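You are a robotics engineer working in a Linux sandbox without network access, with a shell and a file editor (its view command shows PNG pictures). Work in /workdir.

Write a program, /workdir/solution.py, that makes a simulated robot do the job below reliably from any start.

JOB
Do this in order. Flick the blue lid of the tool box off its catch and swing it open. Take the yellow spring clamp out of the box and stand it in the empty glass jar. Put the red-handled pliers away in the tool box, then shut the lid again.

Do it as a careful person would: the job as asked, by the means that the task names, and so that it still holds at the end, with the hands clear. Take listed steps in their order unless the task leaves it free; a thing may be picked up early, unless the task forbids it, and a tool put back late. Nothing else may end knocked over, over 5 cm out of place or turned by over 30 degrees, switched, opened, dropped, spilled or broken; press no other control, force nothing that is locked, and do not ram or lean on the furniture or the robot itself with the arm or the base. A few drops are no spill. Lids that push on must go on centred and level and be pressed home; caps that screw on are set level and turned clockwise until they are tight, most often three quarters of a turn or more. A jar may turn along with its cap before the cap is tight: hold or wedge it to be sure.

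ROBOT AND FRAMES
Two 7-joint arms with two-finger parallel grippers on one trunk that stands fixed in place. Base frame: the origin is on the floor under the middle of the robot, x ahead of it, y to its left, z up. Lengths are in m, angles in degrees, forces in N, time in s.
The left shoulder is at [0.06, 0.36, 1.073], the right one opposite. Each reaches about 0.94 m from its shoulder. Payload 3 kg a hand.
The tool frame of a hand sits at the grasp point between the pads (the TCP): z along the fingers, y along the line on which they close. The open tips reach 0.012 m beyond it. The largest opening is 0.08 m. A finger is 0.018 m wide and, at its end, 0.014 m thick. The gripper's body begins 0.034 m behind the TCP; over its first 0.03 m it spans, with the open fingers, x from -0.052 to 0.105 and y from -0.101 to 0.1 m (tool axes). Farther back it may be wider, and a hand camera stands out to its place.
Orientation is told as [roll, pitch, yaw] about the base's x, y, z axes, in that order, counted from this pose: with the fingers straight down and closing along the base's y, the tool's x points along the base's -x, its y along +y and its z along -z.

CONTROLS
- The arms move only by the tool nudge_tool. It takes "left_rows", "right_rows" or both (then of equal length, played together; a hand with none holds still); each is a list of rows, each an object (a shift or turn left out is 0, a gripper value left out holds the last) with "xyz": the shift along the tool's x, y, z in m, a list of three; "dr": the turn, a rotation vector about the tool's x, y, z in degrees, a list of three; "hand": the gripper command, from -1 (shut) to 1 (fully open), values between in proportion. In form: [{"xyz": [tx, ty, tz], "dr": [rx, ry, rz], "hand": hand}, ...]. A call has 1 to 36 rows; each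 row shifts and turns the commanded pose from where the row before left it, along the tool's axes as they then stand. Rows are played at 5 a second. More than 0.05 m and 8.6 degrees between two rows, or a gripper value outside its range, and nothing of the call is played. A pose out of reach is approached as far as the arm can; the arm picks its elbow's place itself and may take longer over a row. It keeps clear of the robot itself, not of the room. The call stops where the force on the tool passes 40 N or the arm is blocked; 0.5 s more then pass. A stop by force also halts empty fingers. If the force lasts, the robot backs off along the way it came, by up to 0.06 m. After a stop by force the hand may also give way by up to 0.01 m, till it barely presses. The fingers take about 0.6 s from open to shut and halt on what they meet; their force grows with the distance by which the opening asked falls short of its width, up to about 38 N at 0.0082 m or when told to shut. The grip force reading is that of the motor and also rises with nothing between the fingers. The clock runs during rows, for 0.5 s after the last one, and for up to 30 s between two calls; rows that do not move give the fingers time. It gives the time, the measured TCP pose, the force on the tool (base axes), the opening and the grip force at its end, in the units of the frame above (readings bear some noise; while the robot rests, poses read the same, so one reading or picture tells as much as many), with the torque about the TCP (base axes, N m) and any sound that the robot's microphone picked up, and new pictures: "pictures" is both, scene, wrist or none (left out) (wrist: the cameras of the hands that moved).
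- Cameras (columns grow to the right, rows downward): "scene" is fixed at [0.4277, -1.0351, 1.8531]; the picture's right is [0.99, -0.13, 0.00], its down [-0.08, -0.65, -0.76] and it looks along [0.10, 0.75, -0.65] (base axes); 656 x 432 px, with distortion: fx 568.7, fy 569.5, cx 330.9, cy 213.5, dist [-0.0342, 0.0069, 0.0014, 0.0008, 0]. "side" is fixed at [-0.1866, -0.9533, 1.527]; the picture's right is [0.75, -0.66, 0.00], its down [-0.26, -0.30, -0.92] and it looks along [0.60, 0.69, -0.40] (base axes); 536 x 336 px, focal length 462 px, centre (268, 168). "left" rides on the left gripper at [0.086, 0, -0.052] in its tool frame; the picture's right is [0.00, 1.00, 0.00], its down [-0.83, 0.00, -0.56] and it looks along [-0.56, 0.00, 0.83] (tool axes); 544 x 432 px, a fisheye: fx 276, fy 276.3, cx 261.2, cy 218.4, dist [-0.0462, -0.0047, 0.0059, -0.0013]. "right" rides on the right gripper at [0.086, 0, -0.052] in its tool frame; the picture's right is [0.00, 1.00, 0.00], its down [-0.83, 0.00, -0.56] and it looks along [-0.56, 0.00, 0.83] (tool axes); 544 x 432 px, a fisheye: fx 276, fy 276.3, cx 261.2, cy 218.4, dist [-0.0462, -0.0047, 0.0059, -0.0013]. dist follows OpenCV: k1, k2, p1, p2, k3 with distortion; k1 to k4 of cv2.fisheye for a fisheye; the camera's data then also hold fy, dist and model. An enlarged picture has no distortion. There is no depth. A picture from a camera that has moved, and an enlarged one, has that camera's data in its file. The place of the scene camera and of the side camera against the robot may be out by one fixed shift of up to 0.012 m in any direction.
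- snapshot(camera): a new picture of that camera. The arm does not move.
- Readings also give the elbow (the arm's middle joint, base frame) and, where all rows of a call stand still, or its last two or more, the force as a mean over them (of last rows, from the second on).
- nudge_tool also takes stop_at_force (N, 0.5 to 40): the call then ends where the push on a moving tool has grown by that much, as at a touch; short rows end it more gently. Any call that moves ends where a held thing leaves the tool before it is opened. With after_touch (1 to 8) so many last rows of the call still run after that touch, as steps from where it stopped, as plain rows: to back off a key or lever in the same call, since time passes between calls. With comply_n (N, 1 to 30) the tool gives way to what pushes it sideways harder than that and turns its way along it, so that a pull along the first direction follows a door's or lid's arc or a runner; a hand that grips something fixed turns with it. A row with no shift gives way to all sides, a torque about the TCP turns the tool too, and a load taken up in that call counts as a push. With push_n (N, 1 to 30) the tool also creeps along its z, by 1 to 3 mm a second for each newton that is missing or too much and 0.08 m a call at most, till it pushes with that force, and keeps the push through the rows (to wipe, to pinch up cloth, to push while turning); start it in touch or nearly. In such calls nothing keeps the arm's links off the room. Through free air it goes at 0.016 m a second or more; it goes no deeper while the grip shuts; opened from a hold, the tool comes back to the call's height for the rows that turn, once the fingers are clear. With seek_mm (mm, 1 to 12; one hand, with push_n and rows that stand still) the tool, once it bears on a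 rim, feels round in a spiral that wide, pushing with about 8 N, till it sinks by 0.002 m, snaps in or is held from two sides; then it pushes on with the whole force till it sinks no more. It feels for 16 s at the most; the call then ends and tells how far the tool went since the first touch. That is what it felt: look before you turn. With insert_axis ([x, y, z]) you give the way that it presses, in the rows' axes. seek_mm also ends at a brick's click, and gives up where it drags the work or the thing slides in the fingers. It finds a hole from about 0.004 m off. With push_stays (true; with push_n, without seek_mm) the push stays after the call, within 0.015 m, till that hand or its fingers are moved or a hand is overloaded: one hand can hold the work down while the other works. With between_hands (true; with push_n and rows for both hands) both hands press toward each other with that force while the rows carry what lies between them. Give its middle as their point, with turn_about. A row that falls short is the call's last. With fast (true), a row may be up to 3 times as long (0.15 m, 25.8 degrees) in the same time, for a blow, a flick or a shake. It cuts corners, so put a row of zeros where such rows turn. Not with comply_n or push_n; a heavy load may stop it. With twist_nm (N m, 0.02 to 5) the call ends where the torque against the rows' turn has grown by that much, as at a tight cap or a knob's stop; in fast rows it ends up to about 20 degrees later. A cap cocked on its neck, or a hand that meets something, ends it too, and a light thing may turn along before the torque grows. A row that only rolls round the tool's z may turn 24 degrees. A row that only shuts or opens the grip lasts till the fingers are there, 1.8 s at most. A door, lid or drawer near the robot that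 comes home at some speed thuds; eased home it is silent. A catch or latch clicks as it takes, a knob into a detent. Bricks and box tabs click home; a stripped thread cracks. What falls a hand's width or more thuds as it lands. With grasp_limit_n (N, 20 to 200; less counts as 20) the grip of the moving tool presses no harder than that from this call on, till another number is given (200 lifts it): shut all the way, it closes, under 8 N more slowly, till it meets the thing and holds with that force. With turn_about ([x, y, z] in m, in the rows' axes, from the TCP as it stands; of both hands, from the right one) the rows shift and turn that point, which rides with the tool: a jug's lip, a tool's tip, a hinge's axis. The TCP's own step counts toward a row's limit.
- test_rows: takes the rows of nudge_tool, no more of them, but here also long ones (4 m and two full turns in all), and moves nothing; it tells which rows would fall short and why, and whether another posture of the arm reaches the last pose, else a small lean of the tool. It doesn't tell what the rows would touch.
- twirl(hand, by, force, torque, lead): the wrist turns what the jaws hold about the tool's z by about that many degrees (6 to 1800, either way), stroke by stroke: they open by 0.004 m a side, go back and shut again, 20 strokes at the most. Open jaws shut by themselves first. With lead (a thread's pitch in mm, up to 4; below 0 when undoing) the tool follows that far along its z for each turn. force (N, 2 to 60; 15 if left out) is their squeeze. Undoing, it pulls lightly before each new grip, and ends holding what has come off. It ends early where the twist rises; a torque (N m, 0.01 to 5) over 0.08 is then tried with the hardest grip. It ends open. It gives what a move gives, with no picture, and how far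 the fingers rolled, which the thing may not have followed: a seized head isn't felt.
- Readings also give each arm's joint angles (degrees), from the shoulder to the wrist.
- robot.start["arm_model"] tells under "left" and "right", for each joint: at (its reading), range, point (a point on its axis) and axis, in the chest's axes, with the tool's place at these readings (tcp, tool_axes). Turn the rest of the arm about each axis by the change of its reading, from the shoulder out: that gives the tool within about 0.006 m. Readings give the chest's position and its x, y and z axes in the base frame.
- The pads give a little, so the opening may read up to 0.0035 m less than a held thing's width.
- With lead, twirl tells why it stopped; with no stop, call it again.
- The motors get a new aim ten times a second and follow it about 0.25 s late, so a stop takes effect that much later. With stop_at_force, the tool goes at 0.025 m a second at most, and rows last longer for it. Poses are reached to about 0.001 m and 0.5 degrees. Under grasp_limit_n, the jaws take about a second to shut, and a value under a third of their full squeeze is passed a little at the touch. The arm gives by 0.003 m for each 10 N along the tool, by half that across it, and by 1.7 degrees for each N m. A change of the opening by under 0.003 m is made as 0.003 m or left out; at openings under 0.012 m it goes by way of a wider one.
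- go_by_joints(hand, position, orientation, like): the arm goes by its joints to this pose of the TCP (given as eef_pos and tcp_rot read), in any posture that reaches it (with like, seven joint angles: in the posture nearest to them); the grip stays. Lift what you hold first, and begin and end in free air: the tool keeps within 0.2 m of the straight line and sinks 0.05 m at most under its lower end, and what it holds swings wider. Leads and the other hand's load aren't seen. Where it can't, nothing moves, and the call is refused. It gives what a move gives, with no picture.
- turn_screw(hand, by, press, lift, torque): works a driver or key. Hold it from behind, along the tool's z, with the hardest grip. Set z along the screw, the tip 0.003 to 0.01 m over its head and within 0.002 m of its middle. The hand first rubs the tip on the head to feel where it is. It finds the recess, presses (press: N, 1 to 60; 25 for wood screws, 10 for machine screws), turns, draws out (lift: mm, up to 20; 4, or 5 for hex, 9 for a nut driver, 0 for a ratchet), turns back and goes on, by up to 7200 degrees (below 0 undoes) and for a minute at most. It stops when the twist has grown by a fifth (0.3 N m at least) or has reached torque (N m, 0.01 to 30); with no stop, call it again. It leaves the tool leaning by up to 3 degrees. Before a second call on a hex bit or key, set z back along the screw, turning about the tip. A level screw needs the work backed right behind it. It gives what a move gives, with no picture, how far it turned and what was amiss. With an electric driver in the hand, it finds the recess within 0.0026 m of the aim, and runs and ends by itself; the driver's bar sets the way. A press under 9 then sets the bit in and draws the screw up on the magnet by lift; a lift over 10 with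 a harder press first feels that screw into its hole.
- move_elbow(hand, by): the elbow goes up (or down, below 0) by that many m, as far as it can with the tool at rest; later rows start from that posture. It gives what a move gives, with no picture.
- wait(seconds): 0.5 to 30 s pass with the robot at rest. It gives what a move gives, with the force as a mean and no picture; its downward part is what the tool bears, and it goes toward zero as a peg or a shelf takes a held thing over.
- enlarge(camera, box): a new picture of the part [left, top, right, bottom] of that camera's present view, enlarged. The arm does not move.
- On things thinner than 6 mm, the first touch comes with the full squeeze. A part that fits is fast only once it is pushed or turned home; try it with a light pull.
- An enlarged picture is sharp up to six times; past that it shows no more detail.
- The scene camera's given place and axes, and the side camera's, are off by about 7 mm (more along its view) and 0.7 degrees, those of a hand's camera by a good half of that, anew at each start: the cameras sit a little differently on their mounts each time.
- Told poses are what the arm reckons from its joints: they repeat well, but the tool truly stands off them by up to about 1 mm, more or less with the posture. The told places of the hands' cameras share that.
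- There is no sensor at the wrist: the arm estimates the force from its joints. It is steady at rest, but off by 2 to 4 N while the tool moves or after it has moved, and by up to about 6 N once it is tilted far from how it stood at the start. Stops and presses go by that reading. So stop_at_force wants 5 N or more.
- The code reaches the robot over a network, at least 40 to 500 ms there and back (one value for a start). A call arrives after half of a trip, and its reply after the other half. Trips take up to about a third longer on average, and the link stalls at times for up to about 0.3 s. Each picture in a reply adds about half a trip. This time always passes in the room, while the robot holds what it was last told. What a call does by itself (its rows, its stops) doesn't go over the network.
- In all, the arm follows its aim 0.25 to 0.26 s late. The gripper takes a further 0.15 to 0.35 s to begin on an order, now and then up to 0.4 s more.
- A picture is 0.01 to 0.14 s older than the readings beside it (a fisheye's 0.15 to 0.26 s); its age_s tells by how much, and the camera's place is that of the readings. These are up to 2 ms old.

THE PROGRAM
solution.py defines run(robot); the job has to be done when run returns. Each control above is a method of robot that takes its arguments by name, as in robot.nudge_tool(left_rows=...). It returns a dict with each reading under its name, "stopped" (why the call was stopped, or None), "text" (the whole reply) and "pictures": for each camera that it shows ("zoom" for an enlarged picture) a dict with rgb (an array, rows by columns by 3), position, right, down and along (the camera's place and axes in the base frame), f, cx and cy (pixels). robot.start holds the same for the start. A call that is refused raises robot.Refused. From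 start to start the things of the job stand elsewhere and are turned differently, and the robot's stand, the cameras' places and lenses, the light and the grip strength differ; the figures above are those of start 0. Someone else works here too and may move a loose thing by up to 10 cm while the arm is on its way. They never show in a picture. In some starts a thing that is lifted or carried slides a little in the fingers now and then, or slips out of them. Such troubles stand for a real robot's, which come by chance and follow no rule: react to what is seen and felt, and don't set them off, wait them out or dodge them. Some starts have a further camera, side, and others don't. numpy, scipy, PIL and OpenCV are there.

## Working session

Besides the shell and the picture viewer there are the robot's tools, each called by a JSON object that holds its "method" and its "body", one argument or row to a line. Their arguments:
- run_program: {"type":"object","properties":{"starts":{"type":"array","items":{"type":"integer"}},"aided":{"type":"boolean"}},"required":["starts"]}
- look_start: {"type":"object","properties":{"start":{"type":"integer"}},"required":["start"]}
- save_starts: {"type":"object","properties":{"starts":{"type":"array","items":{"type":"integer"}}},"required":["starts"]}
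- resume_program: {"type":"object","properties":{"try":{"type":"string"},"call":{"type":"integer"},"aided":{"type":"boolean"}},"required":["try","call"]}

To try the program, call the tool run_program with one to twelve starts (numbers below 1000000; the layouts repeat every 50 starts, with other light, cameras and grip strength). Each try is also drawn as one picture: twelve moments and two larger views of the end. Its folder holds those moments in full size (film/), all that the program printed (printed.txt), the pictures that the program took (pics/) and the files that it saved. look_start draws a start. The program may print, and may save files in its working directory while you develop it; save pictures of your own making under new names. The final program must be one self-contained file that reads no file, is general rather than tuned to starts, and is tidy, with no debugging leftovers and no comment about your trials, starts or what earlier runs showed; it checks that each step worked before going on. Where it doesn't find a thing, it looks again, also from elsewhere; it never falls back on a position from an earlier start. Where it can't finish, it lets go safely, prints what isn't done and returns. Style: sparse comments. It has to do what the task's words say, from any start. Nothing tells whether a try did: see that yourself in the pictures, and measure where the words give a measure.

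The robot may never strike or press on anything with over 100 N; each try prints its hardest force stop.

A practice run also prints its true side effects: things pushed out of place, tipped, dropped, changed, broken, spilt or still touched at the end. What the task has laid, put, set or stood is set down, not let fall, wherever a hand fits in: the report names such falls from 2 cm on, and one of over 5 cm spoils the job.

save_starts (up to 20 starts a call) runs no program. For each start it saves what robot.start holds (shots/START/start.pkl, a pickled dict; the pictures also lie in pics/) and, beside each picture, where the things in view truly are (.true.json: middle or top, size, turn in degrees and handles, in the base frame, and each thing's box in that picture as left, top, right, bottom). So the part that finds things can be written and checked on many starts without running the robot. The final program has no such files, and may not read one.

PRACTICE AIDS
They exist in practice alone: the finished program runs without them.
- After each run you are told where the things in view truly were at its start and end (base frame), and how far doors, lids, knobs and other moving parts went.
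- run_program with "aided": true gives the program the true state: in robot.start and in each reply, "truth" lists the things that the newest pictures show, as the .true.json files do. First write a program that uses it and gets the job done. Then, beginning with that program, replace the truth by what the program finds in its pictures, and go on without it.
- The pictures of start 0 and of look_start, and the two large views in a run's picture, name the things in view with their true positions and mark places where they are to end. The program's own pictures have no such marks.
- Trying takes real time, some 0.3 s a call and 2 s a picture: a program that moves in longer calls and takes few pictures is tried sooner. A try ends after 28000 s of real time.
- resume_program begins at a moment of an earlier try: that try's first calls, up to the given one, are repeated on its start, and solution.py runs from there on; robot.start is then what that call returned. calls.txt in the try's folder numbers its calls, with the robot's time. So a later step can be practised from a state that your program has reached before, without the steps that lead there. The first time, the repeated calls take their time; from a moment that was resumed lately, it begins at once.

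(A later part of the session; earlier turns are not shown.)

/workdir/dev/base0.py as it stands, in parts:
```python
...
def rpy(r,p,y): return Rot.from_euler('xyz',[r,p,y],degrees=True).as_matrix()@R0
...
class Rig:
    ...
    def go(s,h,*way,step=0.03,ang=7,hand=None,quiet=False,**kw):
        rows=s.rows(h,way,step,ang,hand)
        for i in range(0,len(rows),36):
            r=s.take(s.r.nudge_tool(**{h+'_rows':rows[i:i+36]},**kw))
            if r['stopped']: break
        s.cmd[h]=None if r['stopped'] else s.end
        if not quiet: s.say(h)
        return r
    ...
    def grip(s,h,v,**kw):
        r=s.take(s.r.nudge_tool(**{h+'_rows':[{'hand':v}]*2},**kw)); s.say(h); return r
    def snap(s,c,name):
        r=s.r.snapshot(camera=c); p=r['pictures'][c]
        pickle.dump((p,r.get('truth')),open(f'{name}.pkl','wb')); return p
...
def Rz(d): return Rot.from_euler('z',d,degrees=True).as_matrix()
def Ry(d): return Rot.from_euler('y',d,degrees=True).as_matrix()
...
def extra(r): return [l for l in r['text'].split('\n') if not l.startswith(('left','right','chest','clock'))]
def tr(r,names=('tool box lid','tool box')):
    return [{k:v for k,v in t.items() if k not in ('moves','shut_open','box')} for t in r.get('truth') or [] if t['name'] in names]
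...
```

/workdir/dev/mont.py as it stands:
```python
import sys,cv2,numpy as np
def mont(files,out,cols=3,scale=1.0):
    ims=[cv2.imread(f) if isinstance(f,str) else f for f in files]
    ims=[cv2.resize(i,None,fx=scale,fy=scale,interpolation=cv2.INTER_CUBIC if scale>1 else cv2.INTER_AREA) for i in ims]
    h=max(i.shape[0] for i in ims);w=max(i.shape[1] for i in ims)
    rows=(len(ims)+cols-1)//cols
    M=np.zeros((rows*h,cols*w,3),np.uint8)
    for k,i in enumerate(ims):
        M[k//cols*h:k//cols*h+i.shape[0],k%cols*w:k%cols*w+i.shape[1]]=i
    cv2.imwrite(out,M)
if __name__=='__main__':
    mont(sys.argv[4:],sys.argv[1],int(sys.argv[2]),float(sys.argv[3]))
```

{"method": "run_program", "body": {
  "starts": [0,2,7],
  "aided": true
}}

```text
start 0: the program ran to its end; ended at 12 s after 6 calls; force stops 0; side effects: tool box lid is still touched; picture: runs/011_start0/film.png
truly, at the start (base frame, m): tool box lid middle [0.679, 0.0, 0.987], turned to -0.0 degrees (shut 0.0, open 105.0); preserving jar middle [0.61, -0.373, 0.876], turned -143.0 degrees; pliers middle [0.56, 0.346, 0.828], turned 86.0 degrees; cheese safe right door middle [0.439, 0.57, 1.3], turned to 0.0 degrees (shut 0.0, open 95.0)
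truly, at the end (base frame, m): tool box lid middle [0.693, 0.0, 1.005], turned to 10.0 degrees (shut 0.0, open 105.0); spring clamp middle [0.683, -0.022, 0.835], turned -180.0 degrees; preserving jar middle [0.61, -0.373, 0.876], turned -143.0 degrees; pliers middle [0.56, 0.346, 0.828], turned 86.0 degrees; tool box middle [0.685, 0.0, 0.881], turned -90.0 degrees; jam table spoon drawer middle [0.759, -0.092, 0.715], slid to 0.0 (shut 0.0, open 0.352); left hot plate heat dial middle [0.793, -0.265, 0.863], turned to 210.0 degrees (shut 210.0, open 0.0); cheese safe right door middle [0.439, 0.57, 1.3], turned to 0.0 degrees (shut 0.0, open 95.0); slow cooker lid middle [0.963, 0.09, 1.025], turned -90.0 degrees; slow cooker middle [0.963, 0.09, 0.91], turned -90.0 degrees; jam table lid drawer middle [0.759, 0.271, 0.715], slid to 0.0 (shut 0.0, open 0.352)
truly, parts that move: tool box lid turns from 0 (shut) to 105 (open) degrees: -0 at the start, -0 to 10 on the way, 10 at the end; cheese safe right door turns from 0 (shut) to 95 (open) degrees: 0 at the start, 0 to 0 on the way, 0 at the end; slow cooker heat dial turns from 210 (shut) to 0 (open) degrees: 210 at the start, 210 to 210 on the way, 210 at the end; left hot plate heat dial turns from 210 (shut) to 0 (open) degrees: 210 at the start, 210 to 210 on the way, 210 at the end; jam table spoon drawer slides from 0 (shut) to 352 (open) mm: 0 at the start, 0 to 0 on the way, 0 at the end; jam table lid drawer slides from 0 (shut) to 352 (open) mm: 0 at the start, 0 to 0 on the way, 0 at the end
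solution.py:59: UserWarning: Gimbal lock detected. Setting third angle to zero since it is not possible to uniquely determine all angles.
  joints(g,'right',o+[0.5,-0.05,1.1],R,[45,20,0,130,-128,70,-19])
right 3.9 [0.4997, -0.0495, 1.0996] [61.1, 90.0, -118.9] F [1.2, 2.5, 4.4] op 0.0801 0.0 q [44.7, -9.7, 3.4, 146.9, -123.1, 62.6, -34.4] None 
[]
0.05 [0.5687, 0.0003, 0.9742] [-1.0, 3.2, -0.4] []
[([0.693, 0.0, 1.005], 10.0, None), ([0.685, 0.0, 0.881], None, 0)]

start 2: the program ran to its end; ended at 9 s after 6 calls; force stops 0; side effects: tool box lid is still touched; picture: runs/011_start2/film.png
truly, at the start (base frame, m): tool box lid middle [0.679, 0.0, 0.987], turned to -0.0 degrees (shut 0.0, open 105.0); preserving jar middle [0.652, -0.477, 0.876], turned 179.0 degrees; pliers middle [0.611, 0.284, 0.828], turned 169.0 degrees; cheese safe right door middle [0.439, 0.57, 1.3], turned to 0.0 degrees (shut 0.0, open 95.0)
truly, at the end (base frame, m): tool box lid middle [0.689, 0.0, 1.004], turned to 9.7 degrees (shut 0.0, open 105.0); spring clamp middle [0.68, -0.022, 0.835], turned -180.0 degrees; preserving jar middle [0.652, -0.477, 0.876], turned 179.0 degrees; pliers middle [0.611, 0.284, 0.828], turned 169.0 degrees; tool box middle [0.681, 0.0, 0.881], turned -90.0 degrees; jam table spoon drawer middle [0.759, -0.092, 0.715], slid to 0.0 (shut 0.0, open 0.352); cheese safe right door middle [0.439, 0.57, 1.3], turned to 0.0 degrees (shut 0.0, open 95.0); left hot plate heat dial middle [0.793, -0.265, 0.863], turned to 210.0 degrees (shut 210.0, open 0.0); slow cooker lid middle [0.963, 0.09, 1.025], turned -90.0 degrees; slow cooker middle [0.963, 0.09, 0.91], turned -90.0 degrees; jam table lid drawer middle [0.759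, 0.271, 0.715], slid to 0.0 (shut 0.0, open 0.352)
truly, parts that move: tool box lid turns from 0 (shut) to 105 (open) degrees: -0 at the start, -0 to 9.7 on the way, 9.7 at the end; cheese safe right door turns from 0 (shut) to 95 (open) degrees: 0 at the start, 0 to 0 on the way, 0 at the end; left hot plate heat dial turns from 210 (shut) to 0 (open) degrees: 210 at the start, 210 to 210 on the way, 210 at the end; jam table spoon drawer slides from 0 (shut) to 352 (open) mm: 0 at the start, 0 to 0 on the way, 0 at the end; jam table lid drawer slides from 0 (shut) to 352 (open) mm: 0 at the start, 0 to 0 on the way, 0 at the end
solution.py:59: UserWarning: Gimbal lock detected. Setting third angle to zero since it is not possible to uniquely determine all angles.
  joints(g,'right',o+[0.5,-0.05,1.1],R,[45,20,0,130,-128,70,-19])
right 3.7 [0.4999, -0.0505, 1.0999] [-89.3, 89.7, 90.9] F [0.6, 3.6, 3.3] op 0.0802 0.0 q [43.0, -9.9, 4.9, 147.0, -123.4, 62.2, -33.7] None 
[]
0.05 [0.5678, -0.0004, 0.9734] [-0.4, 2.6, -0.2] []
[([0.689, 0.0, 1.004], 9.7, None), ([0.681, 0.0, 0.881], None, 0)]

start 7: the program ran to its end; ended at 10 s after 6 calls; force stops 0; side effects: tool box lid is still touched; picture: runs/011_start7/film.png
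truly, at the start (base frame, m): tool box lid middle [0.679, 0.0, 0.987], turned to -0.0 degrees (shut 0.0, open 105.0); preserving jar middle [0.587, -0.512, 0.876], turned -56.0 degrees; pliers middle [0.653, 0.313, 0.828], turned 49.0 degrees; cheese safe right door middle [0.439, 0.57, 1.3], turned to 0.0 degrees (shut 0.0, open 95.0)
truly, at the end (base frame, m): tool box lid middle [0.691, 0.0, 1.005], turned to 10.3 degrees (shut 0.0, open 105.0); spring clamp middle [0.681, -0.022, 0.835], turned -180.0 degrees; preserving jar middle [0.587, -0.512, 0.876], turned -56.0 degrees; pliers middle [0.653, 0.313, 0.828], turned 49.0 degrees; tool box middle [0.682, 0.0, 0.881], turned -90.0 degrees; slow cooker heat dial middle [0.833, 0.09, 0.872], turned to 210.0 degrees (shut 210.0, open 0.0); left hot plate heat dial middle [0.793, -0.265, 0.863], turned to 210.0 degrees (shut 210.0, open 0.0); slow cooker lid middle [0.963, 0.09, 1.025], turned -90.0 degrees; slow cooker middle [0.963, 0.09, 0.91], turned -90.0 degrees; cheese safe right door middle [0.439, 0.57, 1.3], turned to 0.0 degrees (shut 0.0, open 95.0)
truly, parts that move: tool box lid turns from 0 (shut) to 105 (open) degrees: -0 at the start, -0 to 10.3 on the way, 10.3 at the end; cheese safe right door turns from 0 (shut) to 95 (open) degrees: 0 at the start, 0 to 0 on the way, 0 at the end; slow cooker heat dial turns from 210 (shut) to 0 (open) degrees: 210 at the start, 210 to 210 on the way, 210 at the end; left hot plate heat dial turns from 210 (shut) to 0 (open) degrees: 210 at the start, 210 to 210 on the way, 210 at the end
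solution.py:59: UserWarning: Gimbal lock detected. Setting third angle to zero since it is not possible to uniquely determine all angles.
  joints(g,'right',o+[0.5,-0.05,1.1],R,[45,20,0,130,-128,70,-19])
right 4.0 [0.5003, -0.0499, 1.0997] [-16.0, 90.0, 164.1] F [-0.5, 1.5, 0.9] op 0.08 0.1 q [45.9, -9.7, 2.1, 146.9, -123.4, 62.5, -34.3] None 
[]
0.05 [0.5677, -0.0009, 0.9734] [-1.2, 0.0, -1.9] []
[([0.69, 0.0, 1.005], 10.2, None), ([0.682, 0.0, 0.881], None, 0)]
```

```bash
cd /workdir; cat > dev/e9.py <<'E'
import warnings; warnings.simplefilter('ignore')
def run(robot):
    g=Rig(robot)
    def st():
        t=tr(robot.snapshot(camera='scene')); print('   ',[(x['centre'],x.get('now'),x.get('tilt')) for x in t]); return t
    R=rpy(0,-90,0)@Rz(180)
    piv=np.array([0.791,0,0.944])
    def pose(a,r=0.2,tilt=None):
        Q=Ry(a*0.4 if tilt is None else tilt)@R
        c=piv+Ry(a)@np.array([-r,0,0])
        return c-Q@np.array([0.009,0,0.012]),Q
    for a0,a1 in ((10,20),(20,40),(40,60),(60,75),(75,85),(85,92),(92,98),(98,103)):
        r=g.go('right',*[pose(a,0.212) for a in np.linspace(a0,a1,4)],step=0.02); print(extra(r)); 
        if a1 in(40,60,75,85,92,98,103):
            st()
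            if a1<90:
                r=g.go('right',pose(a1-5,0.212),step=0.02); st()
    p,Q=g.pose('right')
    g.go('right',([0.6,0,1.2],Ry(45)@R))
    g.snap('right','a')
    g.go('right',([0.62,-0.02,1.1],Ry(90)@R))
    g.snap('right','b')
    g.go('right',([0.70,-0.02,1.1],Ry(75)@R),hand=1)
    g.snap('right','c')
    print(tr(robot.snapshot(camera='scene'),('spring clamp','tool box lid')))
E
cat dev/base0.py dev/e9.py > solution.py
```

```text
(no output)
```

{"method": "resume_program", "body": {
  "try": "runs/011_start0",
  "call": 6,
  "aided": true
}}

```text
start 0: the program crashed; ended at 17 s after 3 calls; force stops 0; side effects: tool box lid is still touched; picture: runs/012_start0/film.png
truly, at the start (base frame, m): tool box lid middle [0.679, 0.0, 0.987], turned to -0.0 degrees (shut 0.0, open 105.0); preserving jar middle [0.61, -0.373, 0.876], turned -143.0 degrees; pliers middle [0.56, 0.346, 0.828], turned 86.0 degrees; cheese safe right door middle [0.439, 0.57, 1.3], turned to 0.0 degrees (shut 0.0, open 95.0)
truly, at the end (base frame, m): tool box lid middle [0.735, 0.0, 1.045], turned to 39.3 degrees (shut 0.0, open 105.0); spring clamp middle [0.683, -0.022, 0.835], turned -180.0 degrees; preserving jar middle [0.61, -0.373, 0.876], turned -143.0 degrees; pliers middle [0.56, 0.346, 0.828], turned 86.0 degrees; tool box top [0.685, 0.0, 0.824], turned -90.0 degrees; tool box middle [0.685, 0.0, 0.881], turned -90.0 degrees; slow cooker lid middle [0.963, 0.09, 1.025], turned -90.0 degrees; left hot plate heat dial middle [0.793, -0.265, 0.863], turned to 210.0 degrees (shut 210.0, open 0.0); jam table spoon drawer middle [0.759, -0.092, 0.715], slid to 0.0 (shut 0.0, open 0.352); cheese safe right door middle [0.439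, 0.57, 1.3], turned to 0.0 degrees (shut 0.0, open 95.0); slow cooker middle [0.963, 0.09, 0.91], turned -90.0 degrees
truly, parts that move: tool box lid turns from 0 (shut) to 105 (open) degrees: -0 at the start, -0 to 39.4 on the way, 39.3 at the end; cheese safe right door turns from 0 (shut) to 95 (open) degrees: 0 at the start, 0 to 0 on the way, 0 at the end; slow cooker heat dial turns from 210 (shut) to 0 (open) degrees: 210 at the start, 210 to 210 on the way, 210 at the end; left hot plate heat dial turns from 210 (shut) to 0 (open) degrees: 210 at the start, 210 to 210 on the way, 210 at the end; jam table spoon drawer slides from 0 (shut) to 352 (open) mm: 0 at the start, 0 to 0 on the way, 0 at the end; jam table lid drawer slides from 0 (shut) to 352 (open) mm: 0 at the start, 0 to 0 on the way, 0 at the end
right 13.7 [0.5779, -0.0007, 1.0092] [0.5, 81.8, -179.5] F [-0.7, 2.4, 1.3] op 0.0 27.2 q [42.5, 12.4, 1.7, 129.4, -124.4, 56.8, -31.4] None 
[]
right 16.1 [0.6143, -0.0004, 1.0754] [-0.9, 74.2, 179.0] F [-1.9, 2.9, -0.3] op 0.0 26.4 q [38.6, 8.4, 0.0, 121.6, -114.5, 41.4, -46.2] None 
[]
Traceback (most recent call last):
  File "solution.py", line 68, in run
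    st()
    ~~^^
  File "solution.py", line 58, in st
    t=tr(robot.snapshot(camera='scene')); print('   ',[(x['centre'],x.get('now'),x.get('tilt')) for x in t]); return t
                                                        ~^^^^^^^^^^
KeyError: 'centre'
```

```bash
cd /workdir; d=$(ls -d runs/* | tail -1); cat $d/printed.txt; python3 dev/mont.py pics/m.png 2 1.4 $(ls $d/pics/*.png | grep -v 000_ | tail -4)
```

```text
right 13.7 [0.5779, -0.0007, 1.0092] [0.5, 81.8, -179.5] F [-0.7, 2.4, 1.3] op 0.0 27.2 q [42.5, 12.4, 1.7, 129.4, -124.4, 56.8, -31.4] None 
[]
right 16.1 [0.6143, -0.0004, 1.0754] [-0.9, 74.2, 179.0] F [-1.9, 2.9, -0.3] op 0.0 26.4 q [38.6, 8.4, 0.0, 121.6, -114.5, 41.4, -46.2] None 
[]
Traceback (most recent call last):
  File "solution.py", line 68, in run
    st()
    ~~^^
  File "solution.py", line 58, in st
    t=tr(robot.snapshot(camera='scene')); print('   ',[(x['centre'],x.get('now'),x.get('tilt')) for x in t]); return t
                                                        ~^^^^^^^^^^
KeyError: 'centre'
```

View /workdir/pics/m.png

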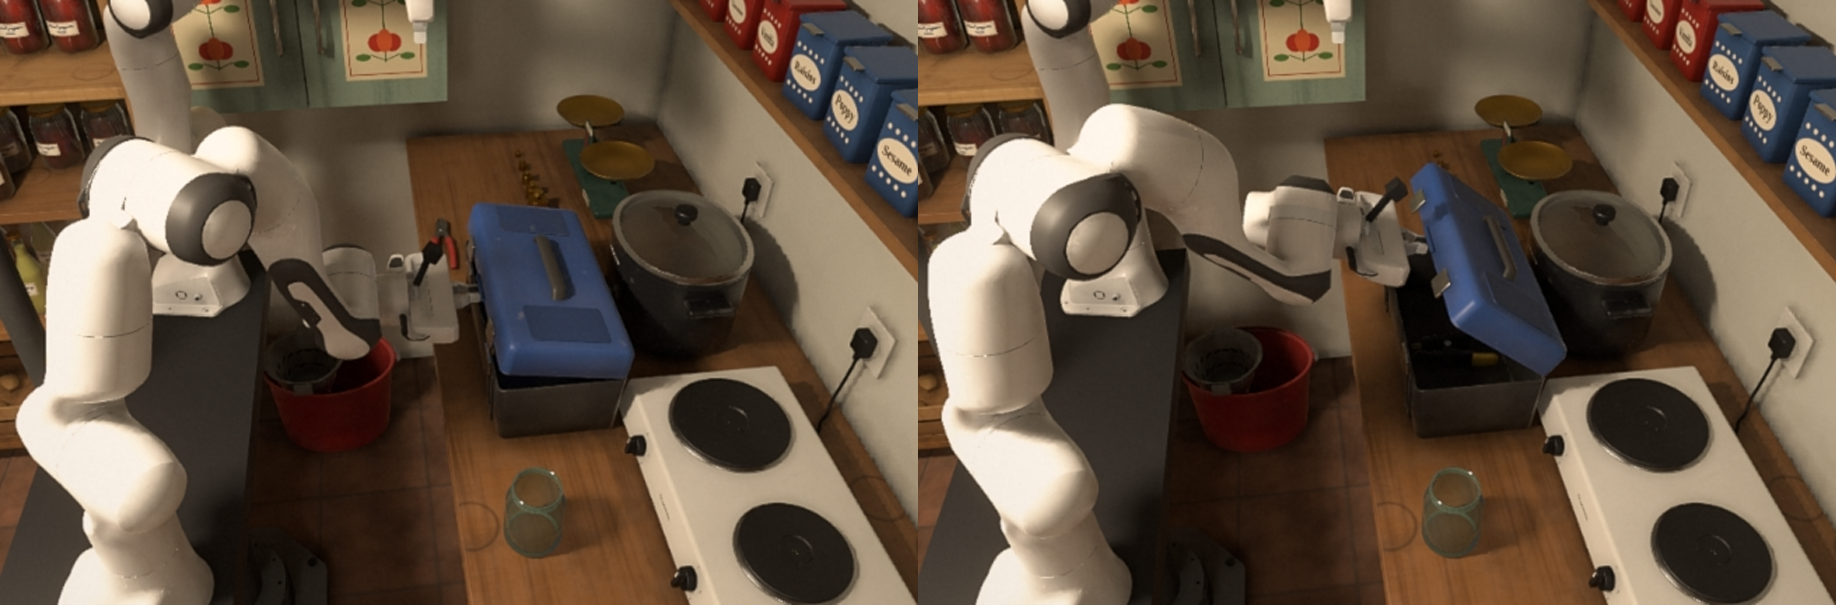

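```bash
cd /workdir; sed -i "s/x\['centre'\]/x.get('centre')/" dev/e9.py; cat dev/base0.py dev/e9.py > solution.py
```

```text
(no output)
```

{"method": "resume_program", "body": {
  "try": "runs/011_start0",
  "call": 6,
  "aided": true
}}

```text
start 0: the program ran to its end; ended at 52 s after 30 calls; force stops 0; side effects: none; picture: runs/013_start0/film.png
truly, at the start (base frame, m): tool box lid middle [0.679, 0.0, 0.987], turned to -0.0 degrees (shut 0.0, open 105.0); preserving jar middle [0.61, -0.373, 0.876], turned -143.0 degrees; pliers middle [0.56, 0.346, 0.828], turned 86.0 degrees; cheese safe right door middle [0.439, 0.57, 1.3], turned to 0.0 degrees (shut 0.0, open 95.0)
truly, at the end (base frame, m): tool box lid middle [0.842, 0.007, 1.037], turned to 105.0 degrees (shut 0.0, open 105.0); spring clamp middle [0.667, -0.025, 0.835], turned -177.0 degrees; preserving jar middle [0.61, -0.373, 0.876], turned -143.0 degrees; pliers middle [0.56, 0.346, 0.828], turned 86.0 degrees; tool box top [0.668, -0.003, 0.824], turned -87.0 degrees; tool box middle [0.668, -0.003, 0.881], turned -87.0 degrees; slow cooker lid middle [0.965, 0.09, 1.025], turned -90.0 degrees; left hot plate heat dial middle [0.793, -0.265, 0.863], turned to 210.0 degrees (shut 210.0, open 0.0); slow cooker middle [0.963, 0.09, 0.91], turned -90.0 degrees; jam table spoon drawer middle [0.759, -0.092, 0.715], slid to 0.0 (shut 0.0, open 0.352); cheese safe right door middle [0.439, 0.57, 1.3], turned to 0.0 degrees (shut 0.0, open 95.0)
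truly, parts that move: tool box lid turns from 0 (shut) to 105 (open) degrees: -0 at the start, -0 to 105 on the way, 105 at the end; cheese safe right door turns from 0 (shut) to 95 (open) degrees: 0 at the start, 0 to 0 on the way, 0 at the end; jam table spoon drawer slides from 0 (shut) to 352 (open) mm: 0 at the start, 0 to 0 on the way, 0 at the end; left hot plate heat dial turns from 210 (shut) to 0 (open) degrees: 210 at the start, 210 to 210 on the way, 210 at the end; jam table lid drawer slides from 0 (shut) to 352 (open) mm: 0 at the start, 0 to 0 on the way, 0 at the end; raisins tin lid turns from 0 (shut) to 105 (open) degrees: -0 at the start, -0 to -0 on the way, -0 at the end; vanilla tin lid turns from 0 (shut) to 105 (open) degrees: -0 at the start, -0 to -0 on the way, -0 at the end; poppy tin lid turns from 0 (shut) to 105 (open) degrees: -0 at the start, -0 to -0 on the way, -0 at the end
ne), ([0.685, 0.0, 0.881], None, 0)]
right 26.0 [0.7212, -0.0006, 1.1477] [-0.2, 59.8, 179.8] F [-2.3, 2.5, 2.0] op 0.0 27.2 q [29.6, 17.3, -0.2, 99.4, -75.3, 25.8, -90.4] None 
[]
    [([0.843, 0.007, 1.037], 105.0, None), (None, None, None), ([0.669, -0.002, 0.881], None, 0)]
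right 28.0 [0.704, -0.0007, 1.1413] [0.2, 62.2, -179.8] F [0.5, 2.5, 3.0] op 0.0 27.5 q [31.5, 15.2, -1.3, 102.9, -83.1, 26.5, -82.3] None 
    [([0.843, 0.007, 1.037], 105.0, None), (None, None, None), ([0.669, -0.002, 0.881], None, 0)]
right 30.7 [0.7575, -0.0007, 1.1549] [-0.5, 56.0, 179.5] F [-2.2, 1.9, 1.4] op 0.0 27.3 q [26.0, 22.6, 2.6, 91.3, -62.6, 27.0, -104.0] None 
[]
    [([0.843, 0.007, 1.037], 105.0, None), (None, None, None), ([0.669, -0.002, 0.881], None, 0)]
right 32.9 [0.7388, -0.0002, 1.1527] [-0.1, 58.0, 179.8] F [-0.5, 2.7, 1.9] op 0.0 26.9 q [28.1, 19.8, 0.8, 95.6, -68.9, 26.3, -97.2] None 
    [([0.843, 0.007, 1.037], 105.0, None), (None, None, None), ([0.669, -0.002, 0.881], None, 0)]
right 35.5 [0.783, -0.0011, 1.1566] [-0.1, 53.0, 179.6] F [-0.3, 1.7, 2.1] op 0.0 27.2 q [23.5, 27.1, 5.3, 84.4, -54.6, 29.8, -113.2] None 
[]
    [([0.843, 0.007, 1.037], 105.0, None), (None, None, None), ([0.669, -0.002, 0.881], None, 0)]
right 38.1 [0.8056, -0.0011, 1.1555] [-0.3, 50.8, 179.6] F [-0.9, 1.2, 2.3] op 0.0 27.6 q [21.6, 31.6, 7.6, 77.6, -49.4, 32.4, -119.8] None 
[]
    [([0.843, 0.007, 1.037], 105.0, None), (None, None, None), ([0.669, -0.002, 0.881], None, 0)]
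right 40.8 [0.8212, -0.0001, 1.1536] [0.2, 48.9, -179.8] F [-8.5, 1.2, 2.7] op 0.0 27.2 q [20.6, 35.5, 9.3, 71.6, -45.9, 35.5, -124.9] None 
[]
    [([0.845, 0.007, 1.036], 105.0, None), (None, None, None), ([0.669, -0.003, 0.883], None, 1)]
right 44.2 [0.6004, -0.0004, 1.1998] [-0.2, 45.3, 179.8] F [-0.1, 2.0, 1.3] op 0.0 27.5 q [23.5, -1.3, 13.5, 113.8, -44.4, 37.4, -113.8] None 
right 47.6 [0.6199, -0.0202, 1.1005] [-0.2, 0.1, 179.9] F [0.0, 0.0, -0.3] op 0.0 27.5 q [19.2, 18.3, 14.2, 90.3, -4.6, 71.8, -145.9] None 
right 50.2 [0.6999, -0.0202, 1.1005] [0.2, 14.9, 179.9] F [-0.4, 0.6, 0.5] op 0.0797 0.3 q [22.6, 23.9, 8.6, 85.2, -12.9, 58.8, -144.3] None 
[{'name': 'tool box lid', 'centre': [0.842, 0.007, 1.037], 'handles': [[0.834, 0.006, 1.149]], 'axis': [-0.06, 1.0, 0.0], 'pivot': [0.774, 0.003, 0.944], 'now': 105.0}, {'name': 'spring clamp', 'centre': [0.667, -0.025, 0.835], 'size': [0.152, 0.043, 0.023], 'yaw': -177.0, 'tilt': 0, 'foot_top_z': [0.823, 0.848], 'handles': [[0.703, -0.001, 0.835]]}]
```

```bash
cd /workdir; d=$(ls -d runs/* | tail -1); sed 's/ q \[.*\]//' $d/printed.txt; python3 dev/mont.py pics/m.png 2 1.4 $(ls $d/pics/*.png | grep -v 000_ | tail -4)
```

```text
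right 13.7 [0.5779, -0.0007, 1.0092] [0.5, 81.8, -179.5] F [-0.7, 2.4, 1.3] op 0.0 27.2 None 
[]
right 16.1 [0.6143, -0.0004, 1.0754] [-0.9, 74.2, 179.0] F [-1.9, 2.9, -0.3] op 0.0 26.4 None 
[]
    [([0.735, 0.0, 1.045], 39.3, None), (None, None, None), ([0.685, 0.0, 0.881], None, 0)]
right 18.1 [0.603, -0.0007, 1.0604] [0.1, 76.1, 179.9] F [-0.1, 2.9, 1.4] op 0.0 27.7 None 
    [([0.727, 0.0, 1.04], 34.5, None), (None, None, None), ([0.685, 0.0, 0.881], None, 0)]
right 21.3 [0.6707, -0.0009, 1.1253] [-0.6, 66.0, 179.2] F [-1.3, 2.4, 2.1] op 0.0 26.4 None 
[]
    [([0.773, 0.0, 1.058], 59.5, None), (None, None, None), ([0.685, 0.0, 0.881], None, 0)]
right 23.3 [0.6551, -0.0012, 1.1145] [-0.2, 68.2, 179.6] F [-1.2, 3.0, 2.7] op 0.0 27.2 None 
    [([0.764, 0.0, 1.056], 54.6, None), (None, None, None), ([0.685, 0.0, 0.881], None, 0)]
right 26.0 [0.7212, -0.0006, 1.1477] [-0.2, 59.8, 179.8] F [-2.3, 2.5, 2.0] op 0.0 27.2 None 
[]
    [([0.843, 0.007, 1.037], 105.0, None), (None, None, None), ([0.669, -0.002, 0.881], None, 0)]
right 28.0 [0.704, -0.0007, 1.1413] [0.2, 62.2, -179.8] F [0.5, 2.5, 3.0] op 0.0 27.5 None 
    [([0.843, 0.007, 1.037], 105.0, None), (None, None, None), ([0.669, -0.002, 0.881], None, 0)]
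right 30.7 [0.7575, -0.0007, 1.1549] [-0.5, 56.0, 179.5] F [-2.2, 1.9, 1.4] op 0.0 27.3 None 
[]
    [([0.843, 0.007, 1.037], 105.0, None), (None, None, None), ([0.669, -0.002, 0.881], None, 0)]
right 32.9 [0.7388, -0.0002, 1.1527] [-0.1, 58.0, 179.8] F [-0.5, 2.7, 1.9] op 0.0 26.9 None 
    [([0.843, 0.007, 1.037], 105.0, None), (None, None, None), ([0.669, -0.002, 0.881], None, 0)]
right 35.5 [0.783, -0.0011, 1.1566] [-0.1, 53.0, 179.6] F [-0.3, 1.7, 2.1] op 0.0 27.2 None 
[]
    [([0.843, 0.007, 1.037], 105.0, None), (None, None, None), ([0.669, -0.002, 0.881], None, 0)]
right 38.1 [0.8056, -0.0011, 1.1555] [-0.3, 50.8, 179.6] F [-0.9, 1.2, 2.3] op 0.0 27.6 None 
[]
    [([0.843, 0.007, 1.037], 105.0, None), (None, None, None), ([0.669, -0.002, 0.881], None, 0)]
right 40.8 [0.8212, -0.0001, 1.1536] [0.2, 48.9, -179.8] F [-8.5, 1.2, 2.7] op 0.0 27.2 None 
[]
    [([0.845, 0.007, 1.036], 105.0, None), (None, None, None), ([0.669, -0.003, 0.883], None, 1)]
right 44.2 [0.6004, -0.0004, 1.1998] [-0.2, 45.3, 179.8] F [-0.1, 2.0, 1.3] op 0.0 27.5 None 
right 47.6 [0.6199, -0.0202, 1.1005] [-0.2, 0.1, 179.9] F [0.0, 0.0, -0.3] op 0.0 27.5 None 
right 50.2 [0.6999, -0.0202, 1.1005] [0.2, 14.9, 179.9] F [-0.4, 0.6, 0.5] op 0.0797 0.3 None 
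[{'name': 'tool box lid', 'centre': [0.842, 0.007, 1.037], 'handles': [[0.834, 0.006, 1.149]], 'axis': [-0.06, 1.0, 0.0], 'pivot': [0.774, 0.003, 0.944], 'now': 105.0}, {'name': 'spring clamp', 'centre': [0.667, -0.025, 0.835], 'size': [0.152, 0.043, 0.023], 'yaw': -177.0, 'tilt': 0, 'foot_top_z': [0.823, 0.848], 'handles': [[0.703, -0.001, 0.835]]}]
```

View /workdir/pics/m.png

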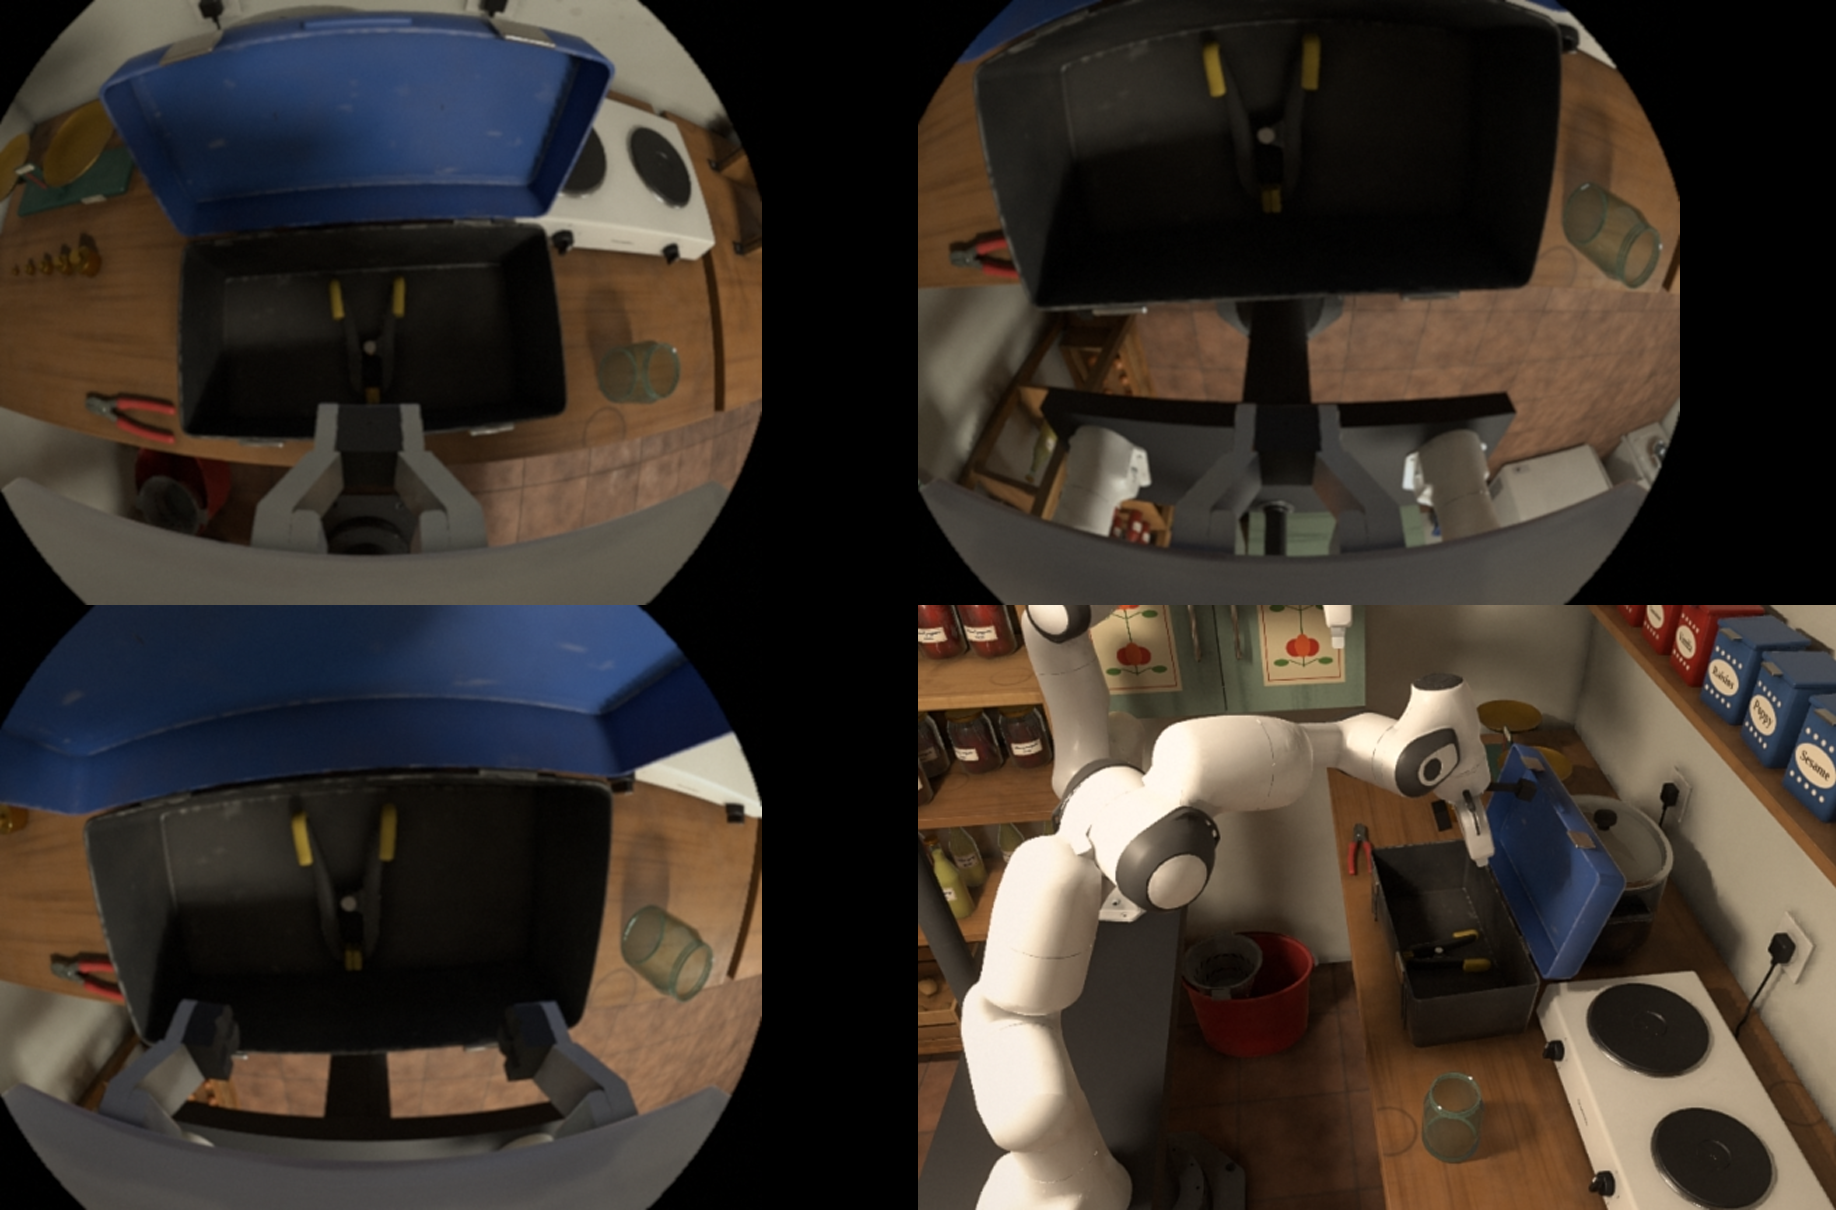

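```bash
cd /workdir; cat > dev/e10.py <<'E'
import warnings; warnings.simplefilter('ignore')
def run(robot):
    g=Rig(robot)
    def st():
        t=tr(robot.snapshot(camera='scene')); print('   ',[(x.get('centre'),x.get('now'),x.get('tilt'),x.get('yaw')) for x in t if 'centre' in x]); return t
    R=rpy(0,-90,0)@Rz(180)
    piv=np.array([0.791,0,0.944])
    r=g.go('right',([0.569,0,0.925],R),step=0.004); print(extra(r)); st()
    g.go('right',([0.54,0,0.95],R),hand=1)
    g.snap('right','a')
    def pose(a,sh=0):
        Q=Ry(a*0.45)@R
        c=piv+[sh,0,0]+Ry(a)@np.array([-0.2195,0,0.006])
        return c,Q
    g.go('right',pose(1),step=0.005)
    g.snap('right','b')
    g.grip('right',-1)
    def arc(a0,a1,**k):
        r=g.go('right',*[pose(a) for a in np.linspace(a0,a1,int(abs(a1-a0)/3)+2)[1:]],step=0.02,**k); print(a1,extra(r)); 
    for a0,a1 in ((1,10),(10,45),(45,80),(80,88),(88,91),(91,94),(94,97),(97,100)):
        arc(a0,a1); st()
    g.snap('right','c')
    for a0,a1 in ((100,60),(60,10),(10,3),(3,2),(2,1),(1,0),(0,-1)):
        arc(a0,a1); st()
E
cat dev/base0.py dev/e10.py > solution.py
```

```text
(no output)
```

{"method": "resume_program", "body": {
  "try": "runs/011_start0",
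  "call": 6,
  "aided": true
}}

```text
start 0: the program ran to its end; ended at 68 s after 38 calls; force stops 0; side effects: tool box is still touched; picture: runs/014_start0/film.png
truly, at the start (base frame, m): tool box lid middle [0.679, 0.0, 0.987], turned to -0.0 degrees (shut 0.0, open 105.0); preserving jar middle [0.61, -0.373, 0.876], turned -143.0 degrees; pliers middle [0.56, 0.346, 0.828], turned 86.0 degrees; cheese safe right door middle [0.439, 0.57, 1.3], turned to 0.0 degrees (shut 0.0, open 95.0)
truly, at the end (base frame, m): tool box lid middle [0.838, 0.008, 1.037], turned to 105.0 degrees (shut 0.0, open 105.0); spring clamp middle [0.664, -0.028, 0.835], turned -175.0 degrees; preserving jar middle [0.61, -0.373, 0.876], turned -143.0 degrees; pliers middle [0.56, 0.346, 0.828], turned 86.0 degrees; tool box top [0.664, -0.006, 0.824], turned -85.0 degrees; tool box middle [0.664, -0.006, 0.881], turned -85.0 degrees; jam table spoon drawer middle [0.759, -0.092, 0.715], slid to 0.0 (shut 0.0, open 0.352); left hot plate heat dial middle [0.793, -0.265, 0.863], turned to 210.0 degrees (shut 210.0, open 0.0); cheese safe right door middle [0.439, 0.57, 1.3], turned to 0.0 degrees (shut 0.0, open 95.0); jam table lid drawer middle [0.759, 0.271, 0.715], slid to 0.0 (shut 0.0, open 0.352); slow cooker middle [0.963, 0.09, 0.91], turned -90.0 degrees; slow cooker lid middle [0.965, 0.09, 1.025], turned -90.0 degrees
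truly, parts that move: tool box lid turns from 0 (shut) to 105 (open) degrees: -0 at the start, -0 to 105 on the way, 105 at the end; cheese safe right door turns from 0 (shut) to 95 (open) degrees: 0 at the start, 0 to 0 on the way, 0 at the end; jam table spoon drawer slides from 0 (shut) to 352 (open) mm: 0 at the start, 0 to 0 on the way, 0 at the end; left hot plate heat dial turns from 210 (shut) to 0 (open) degrees: 210 at the start, 210 to 210 on the way, 210 at the end; jam table lid drawer slides from 0 (shut) to 352 (open) mm: 0 at the start, 0 to 0 on the way, 0 at the end; slow cooker heat dial turns from 210 (shut) to 0 (open) degrees: 210 at the start, 210 to 210 on the way, 210 at the end; raisins tin lid turns from 0 (shut) to 105 (open) degrees: -0 at the start, -0 to -0 on the way, -0 at the end; vanilla tin lid turns from 0 (shut) to 105 (open) degrees: -0 at the start, -0 to -0 on the way, -0 at the end
 34.6, -122.9] None 
91 []
    [([0.844, 0.007, 1.037], 105.0, None, None), ([0.669, -0.002, 0.881], None, 0, -87.0)]
right 41.6 [0.8115, -0.0005, 1.1622] [-0.4, 47.6, 179.6] F [-2.4, 1.4, 2.4] op 0.0 29.6 q [20.7, 33.3, 9.5, 73.3, -43.6, 36.7, -126.0] None 
94 []
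    [([0.844, 0.007, 1.037], 105.0, None, None), ([0.669, -0.002, 0.881], None, 0, -87.0)]
right 43.8 [0.8232, 0.0003, 1.1614] [0.0, 46.1, -180.0] F [-1.2, 1.5, 2.4] op 0.0 29.3 q [20.3, 36.5, 10.5, 68.2, -41.5, 39.4, -129.4] None 
97 []
    [([0.844, 0.007, 1.037], 105.0, None, None), ([0.669, -0.002, 0.881], None, 0, -87.0)]
right 46.0 [0.8324, 0.0017, 1.1594] [-0.2, 44.9, -179.8] F [-8.7, 2.6, 3.7] op 0.0 29.9 q [19.9, 39.3, 11.6, 63.7, -39.6, 41.6, -132.4] None 
100 []
    [([0.846, 0.009, 1.034], 105.0, None, None), ([0.667, -0.006, 0.885], None, 2, -85.0)]
right 51.5 [0.6871, -0.0005, 1.1368] [-0.4, 63.2, 179.9] F [0.3, 2.6, 3.8] op 0.0 29.6 q [32.6, 13.0, -1.7, 106.2, -87.3, 26.8, -77.5] None 
60 []
    [([0.838, 0.008, 1.037], 105.0, None, None), ([0.664, -0.006, 0.881], None, 0, -85.0)]
right 56.6 [0.575, 0.0003, 0.9885] [-2.6, 85.3, 177.6] F [-0.9, 3.2, 3.2] op 0.0 29.3 q [42.6, 15.8, 3.0, 130.1, -127.4, 63.1, -26.9] None 
10 []
    [([0.838, 0.008, 1.037], 105.0, None, None), ([0.664, -0.006, 0.881], None, 0, -85.0)]
right 59.1 [0.5716, 0.0, 0.9611] [7.2, 88.6, -172.6] F [-1.0, 2.6, 3.1] op 0.0 29.5 q [43.7, 20.2, 3.1, 130.4, -129.4, 69.6, -23.2] None 
3 []
    [([0.838, 0.008, 1.037], 105.0, None, None), ([0.664, -0.006, 0.881], None, 0, -85.0)]
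right 61.2 [0.5721, -0.0001, 0.9579] [-14.2, 89.1, 166.0] F [-0.9, 2.2, 3.0] op 0.0 29.2 q [43.8, 20.9, 3.1, 130.3, -129.7, 70.6, -22.3] None 
2 []
    [([0.838, 0.008, 1.037], 105.0, None, None), ([0.664, -0.006, 0.881], None, 0, -85.0)]
right 63.2 [0.5718, -0.0003, 0.954] [-22.8, 89.6, 157.4] F [-0.2, 2.3, 5.1] op 0.0 29.7 q [44.0, 21.6, 3.1, 130.2, -129.9, 71.5, -21.9] None 
1 []
    [([0.838, 0.008, 1.037], 105.0, None, None), ([0.664, -0.006, 0.881], None, 0, -85.0)]
right 65.2 [0.5714, -0.0003, 0.9525] [-125.0, 89.6, 55.1] F [0.9, 1.8, 8.9] op 0.0 29.4 q [44.1, 22.1, 3.1, 130.2, -130.1, 72.5, -21.3] None 
0 []
    [([0.838, 0.008, 1.037], 105.0, None, None), ([0.664, -0.006, 0.881], None, 0, -85.0)]
right 67.2 [0.5713, -0.0002, 0.9526] [-140.1, 89.5, 39.9] F [-2.8, -0.2, 17.9] op 0.0 29.9 q [44.1, 22.2, 3.1, 130.2, -130.1, 72.7, -21.2] None 
-1 []
    [([0.838, 0.008, 1.037], 105.0, None, None), ([0.664, -0.006, 0.881], None, 0, -85.0)]
```

```bash
cd /workdir; d=$(ls -d runs/* | tail -1); sed 's/ q \[.*\]//' $d/printed.txt; python3 dev/mont.py pics/m.png 3 1.2 $(ls $d/pics/*right.png | grep -v 000_ | tail -4)
```

```text
right 15.5 [0.5687, -0.0003, 0.9258] [-104.8, 90.0, 75.2] F [0.5, 3.5, 5.1] op 0.0 27.2 None 
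[]
    [([0.686, 0.0, 0.991], 2.4, None, None), ([0.685, 0.0, 0.881], None, 0, -90.0)]
right 18.3 [0.5396, -0.0005, 0.9506] [-104.3, 90.0, 75.5] F [-0.2, 4.1, 3.2] op 0.0797 0.2 None 
right 21.6 [0.5692, 0.0002, 0.9541] [-19.4, 89.5, 160.6] F [-4.9, 2.1, 3.9] op 0.0797 0.0 None 
right 24.2 [0.5703, 0.0007, 0.9544] [-14.2, 89.5, 165.6] F [-2.5, 5.2, 3.5] op 0.0699 37.1 None 
right 26.0 [0.5744, 0.0003, 0.9884] [-0.3, 85.0, 179.6] F [-2.8, 3.3, -0.8] op 0.0699 37.6 None 
10 []
    [([0.696, 0.0, 1.007], 11.4, None, None), ([0.686, 0.0, 0.881], None, 0, -90.0)]
right 30.2 [0.6393, 0.0004, 1.1044] [0.3, 69.6, -179.8] F [-1.5, 4.5, -1.6] op 0.0699 37.7 None 
45 []
    [([0.751, 0.0, 1.052], 47.2, None, None), ([0.687, 0.0, 0.881], None, 0, -90.0)]
right 34.7 [0.7573, -0.001, 1.1625] [0.1, 54.3, -180.0] F [-0.5, 1.2, 2.3] op 0.0216 0.1 stopped in row 12 (right hand): the held thing left the tool; the commanded pose is now the measured one 
80 ['stopped in row 12 (right hand): the held thing left the tool; the commanded pose is now the measured one']
    [([0.844, 0.007, 1.037], 105.0, None, None), ([0.669, -0.002, 0.881], None, 0, -87.0)]
right 37.2 [0.789, -0.0001, 1.1634] [0.0, 50.0, 179.9] F [-1.0, 1.9, 2.3] op 0.0 29.7 None 
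88 []
    [([0.844, 0.007, 1.037], 105.0, None, None), ([0.669, -0.002, 0.881], None, 0, -87.0)]
right 39.4 [0.801, -0.0004, 1.1632] [-0.2, 49.0, 179.7] F [-1.1, 1.3, 2.6] op 0.0 29.4 None 
91 []
    [([0.844, 0.007, 1.037], 105.0, None, None), ([0.669, -0.002, 0.881], None, 0, -87.0)]
right 41.6 [0.8115, -0.0005, 1.1622] [-0.4, 47.6, 179.6] F [-2.4, 1.4, 2.4] op 0.0 29.6 None 
94 []
    [([0.844, 0.007, 1.037], 105.0, None, None), ([0.669, -0.002, 0.881], None, 0, -87.0)]
right 43.8 [0.8232, 0.0003, 1.1614] [0.0, 46.1, -180.0] F [-1.2, 1.5, 2.4] op 0.0 29.3 None 
97 []
    [([0.844, 0.007, 1.037], 105.0, None, None), ([0.669, -0.002, 0.881], None, 0, -87.0)]
right 46.0 [0.8324, 0.0017, 1.1594] [-0.2, 44.9, -179.8] F [-8.7, 2.6, 3.7] op 0.0 29.9 None 
100 []
    [([0.846, 0.009, 1.034], 105.0, None, None), ([0.667, -0.006, 0.885], None, 2, -85.0)]
right 51.5 [0.6871, -0.0005, 1.1368] [-0.4, 63.2, 179.9] F [0.3, 2.6, 3.8] op 0.0 29.6 None 
60 []
    [([0.838, 0.008, 1.037], 105.0, None, None), ([0.664, -0.006, 0.881], None, 0, -85.0)]
right 56.6 [0.575, 0.0003, 0.9885] [-2.6, 85.3, 177.6] F [-0.9, 3.2, 3.2] op 0.0 29.3 None 
10 []
    [([0.838, 0.008, 1.037], 105.0, None, None), ([0.664, -0.006, 0.881], None, 0, -85.0)]
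right 59.1 [0.5716, 0.0, 0.9611] [7.2, 88.6, -172.6] F [-1.0, 2.6, 3.1] op 0.0 29.5 None 
3 []
    [([0.838, 0.008, 1.037], 105.0, None, None), ([0.664, -0.006, 0.881], None, 0, -85.0)]
right 61.2 [0.5721, -0.0001, 0.9579] [-14.2, 89.1, 166.0] F [-0.9, 2.2, 3.0] op 0.0 29.2 None 
2 []
    [([0.838, 0.008, 1.037], 105.0, None, None), ([0.664, -0.006, 0.881], None, 0, -85.0)]
right 63.2 [0.5718, -0.0003, 0.954] [-22.8, 89.6, 157.4] F [-0.2, 2.3, 5.1] op 0.0 29.7 None 
1 []
    [([0.838, 0.008, 1.037], 105.0, None, None), ([0.664, -0.006, 0.881], None, 0, -85.0)]
right 65.2 [0.5714, -0.0003, 0.9525] [-125.0, 89.6, 55.1] F [0.9, 1.8, 8.9] op 0.0 29.4 None 
0 []
    [([0.838, 0.008, 1.037], 105.0, None, None), ([0.664, -0.006, 0.881], None, 0, -85.0)]
right 67.2 [0.5713, -0.0002, 0.9526] [-140.1, 89.5, 39.9] F [-2.8, -0.2, 17.9] op 0.0 29.9 None 
-1 []
    [([0.838, 0.008, 1.037], 105.0, None, None), ([0.664, -0.006, 0.881], None, 0, -85.0)]
```

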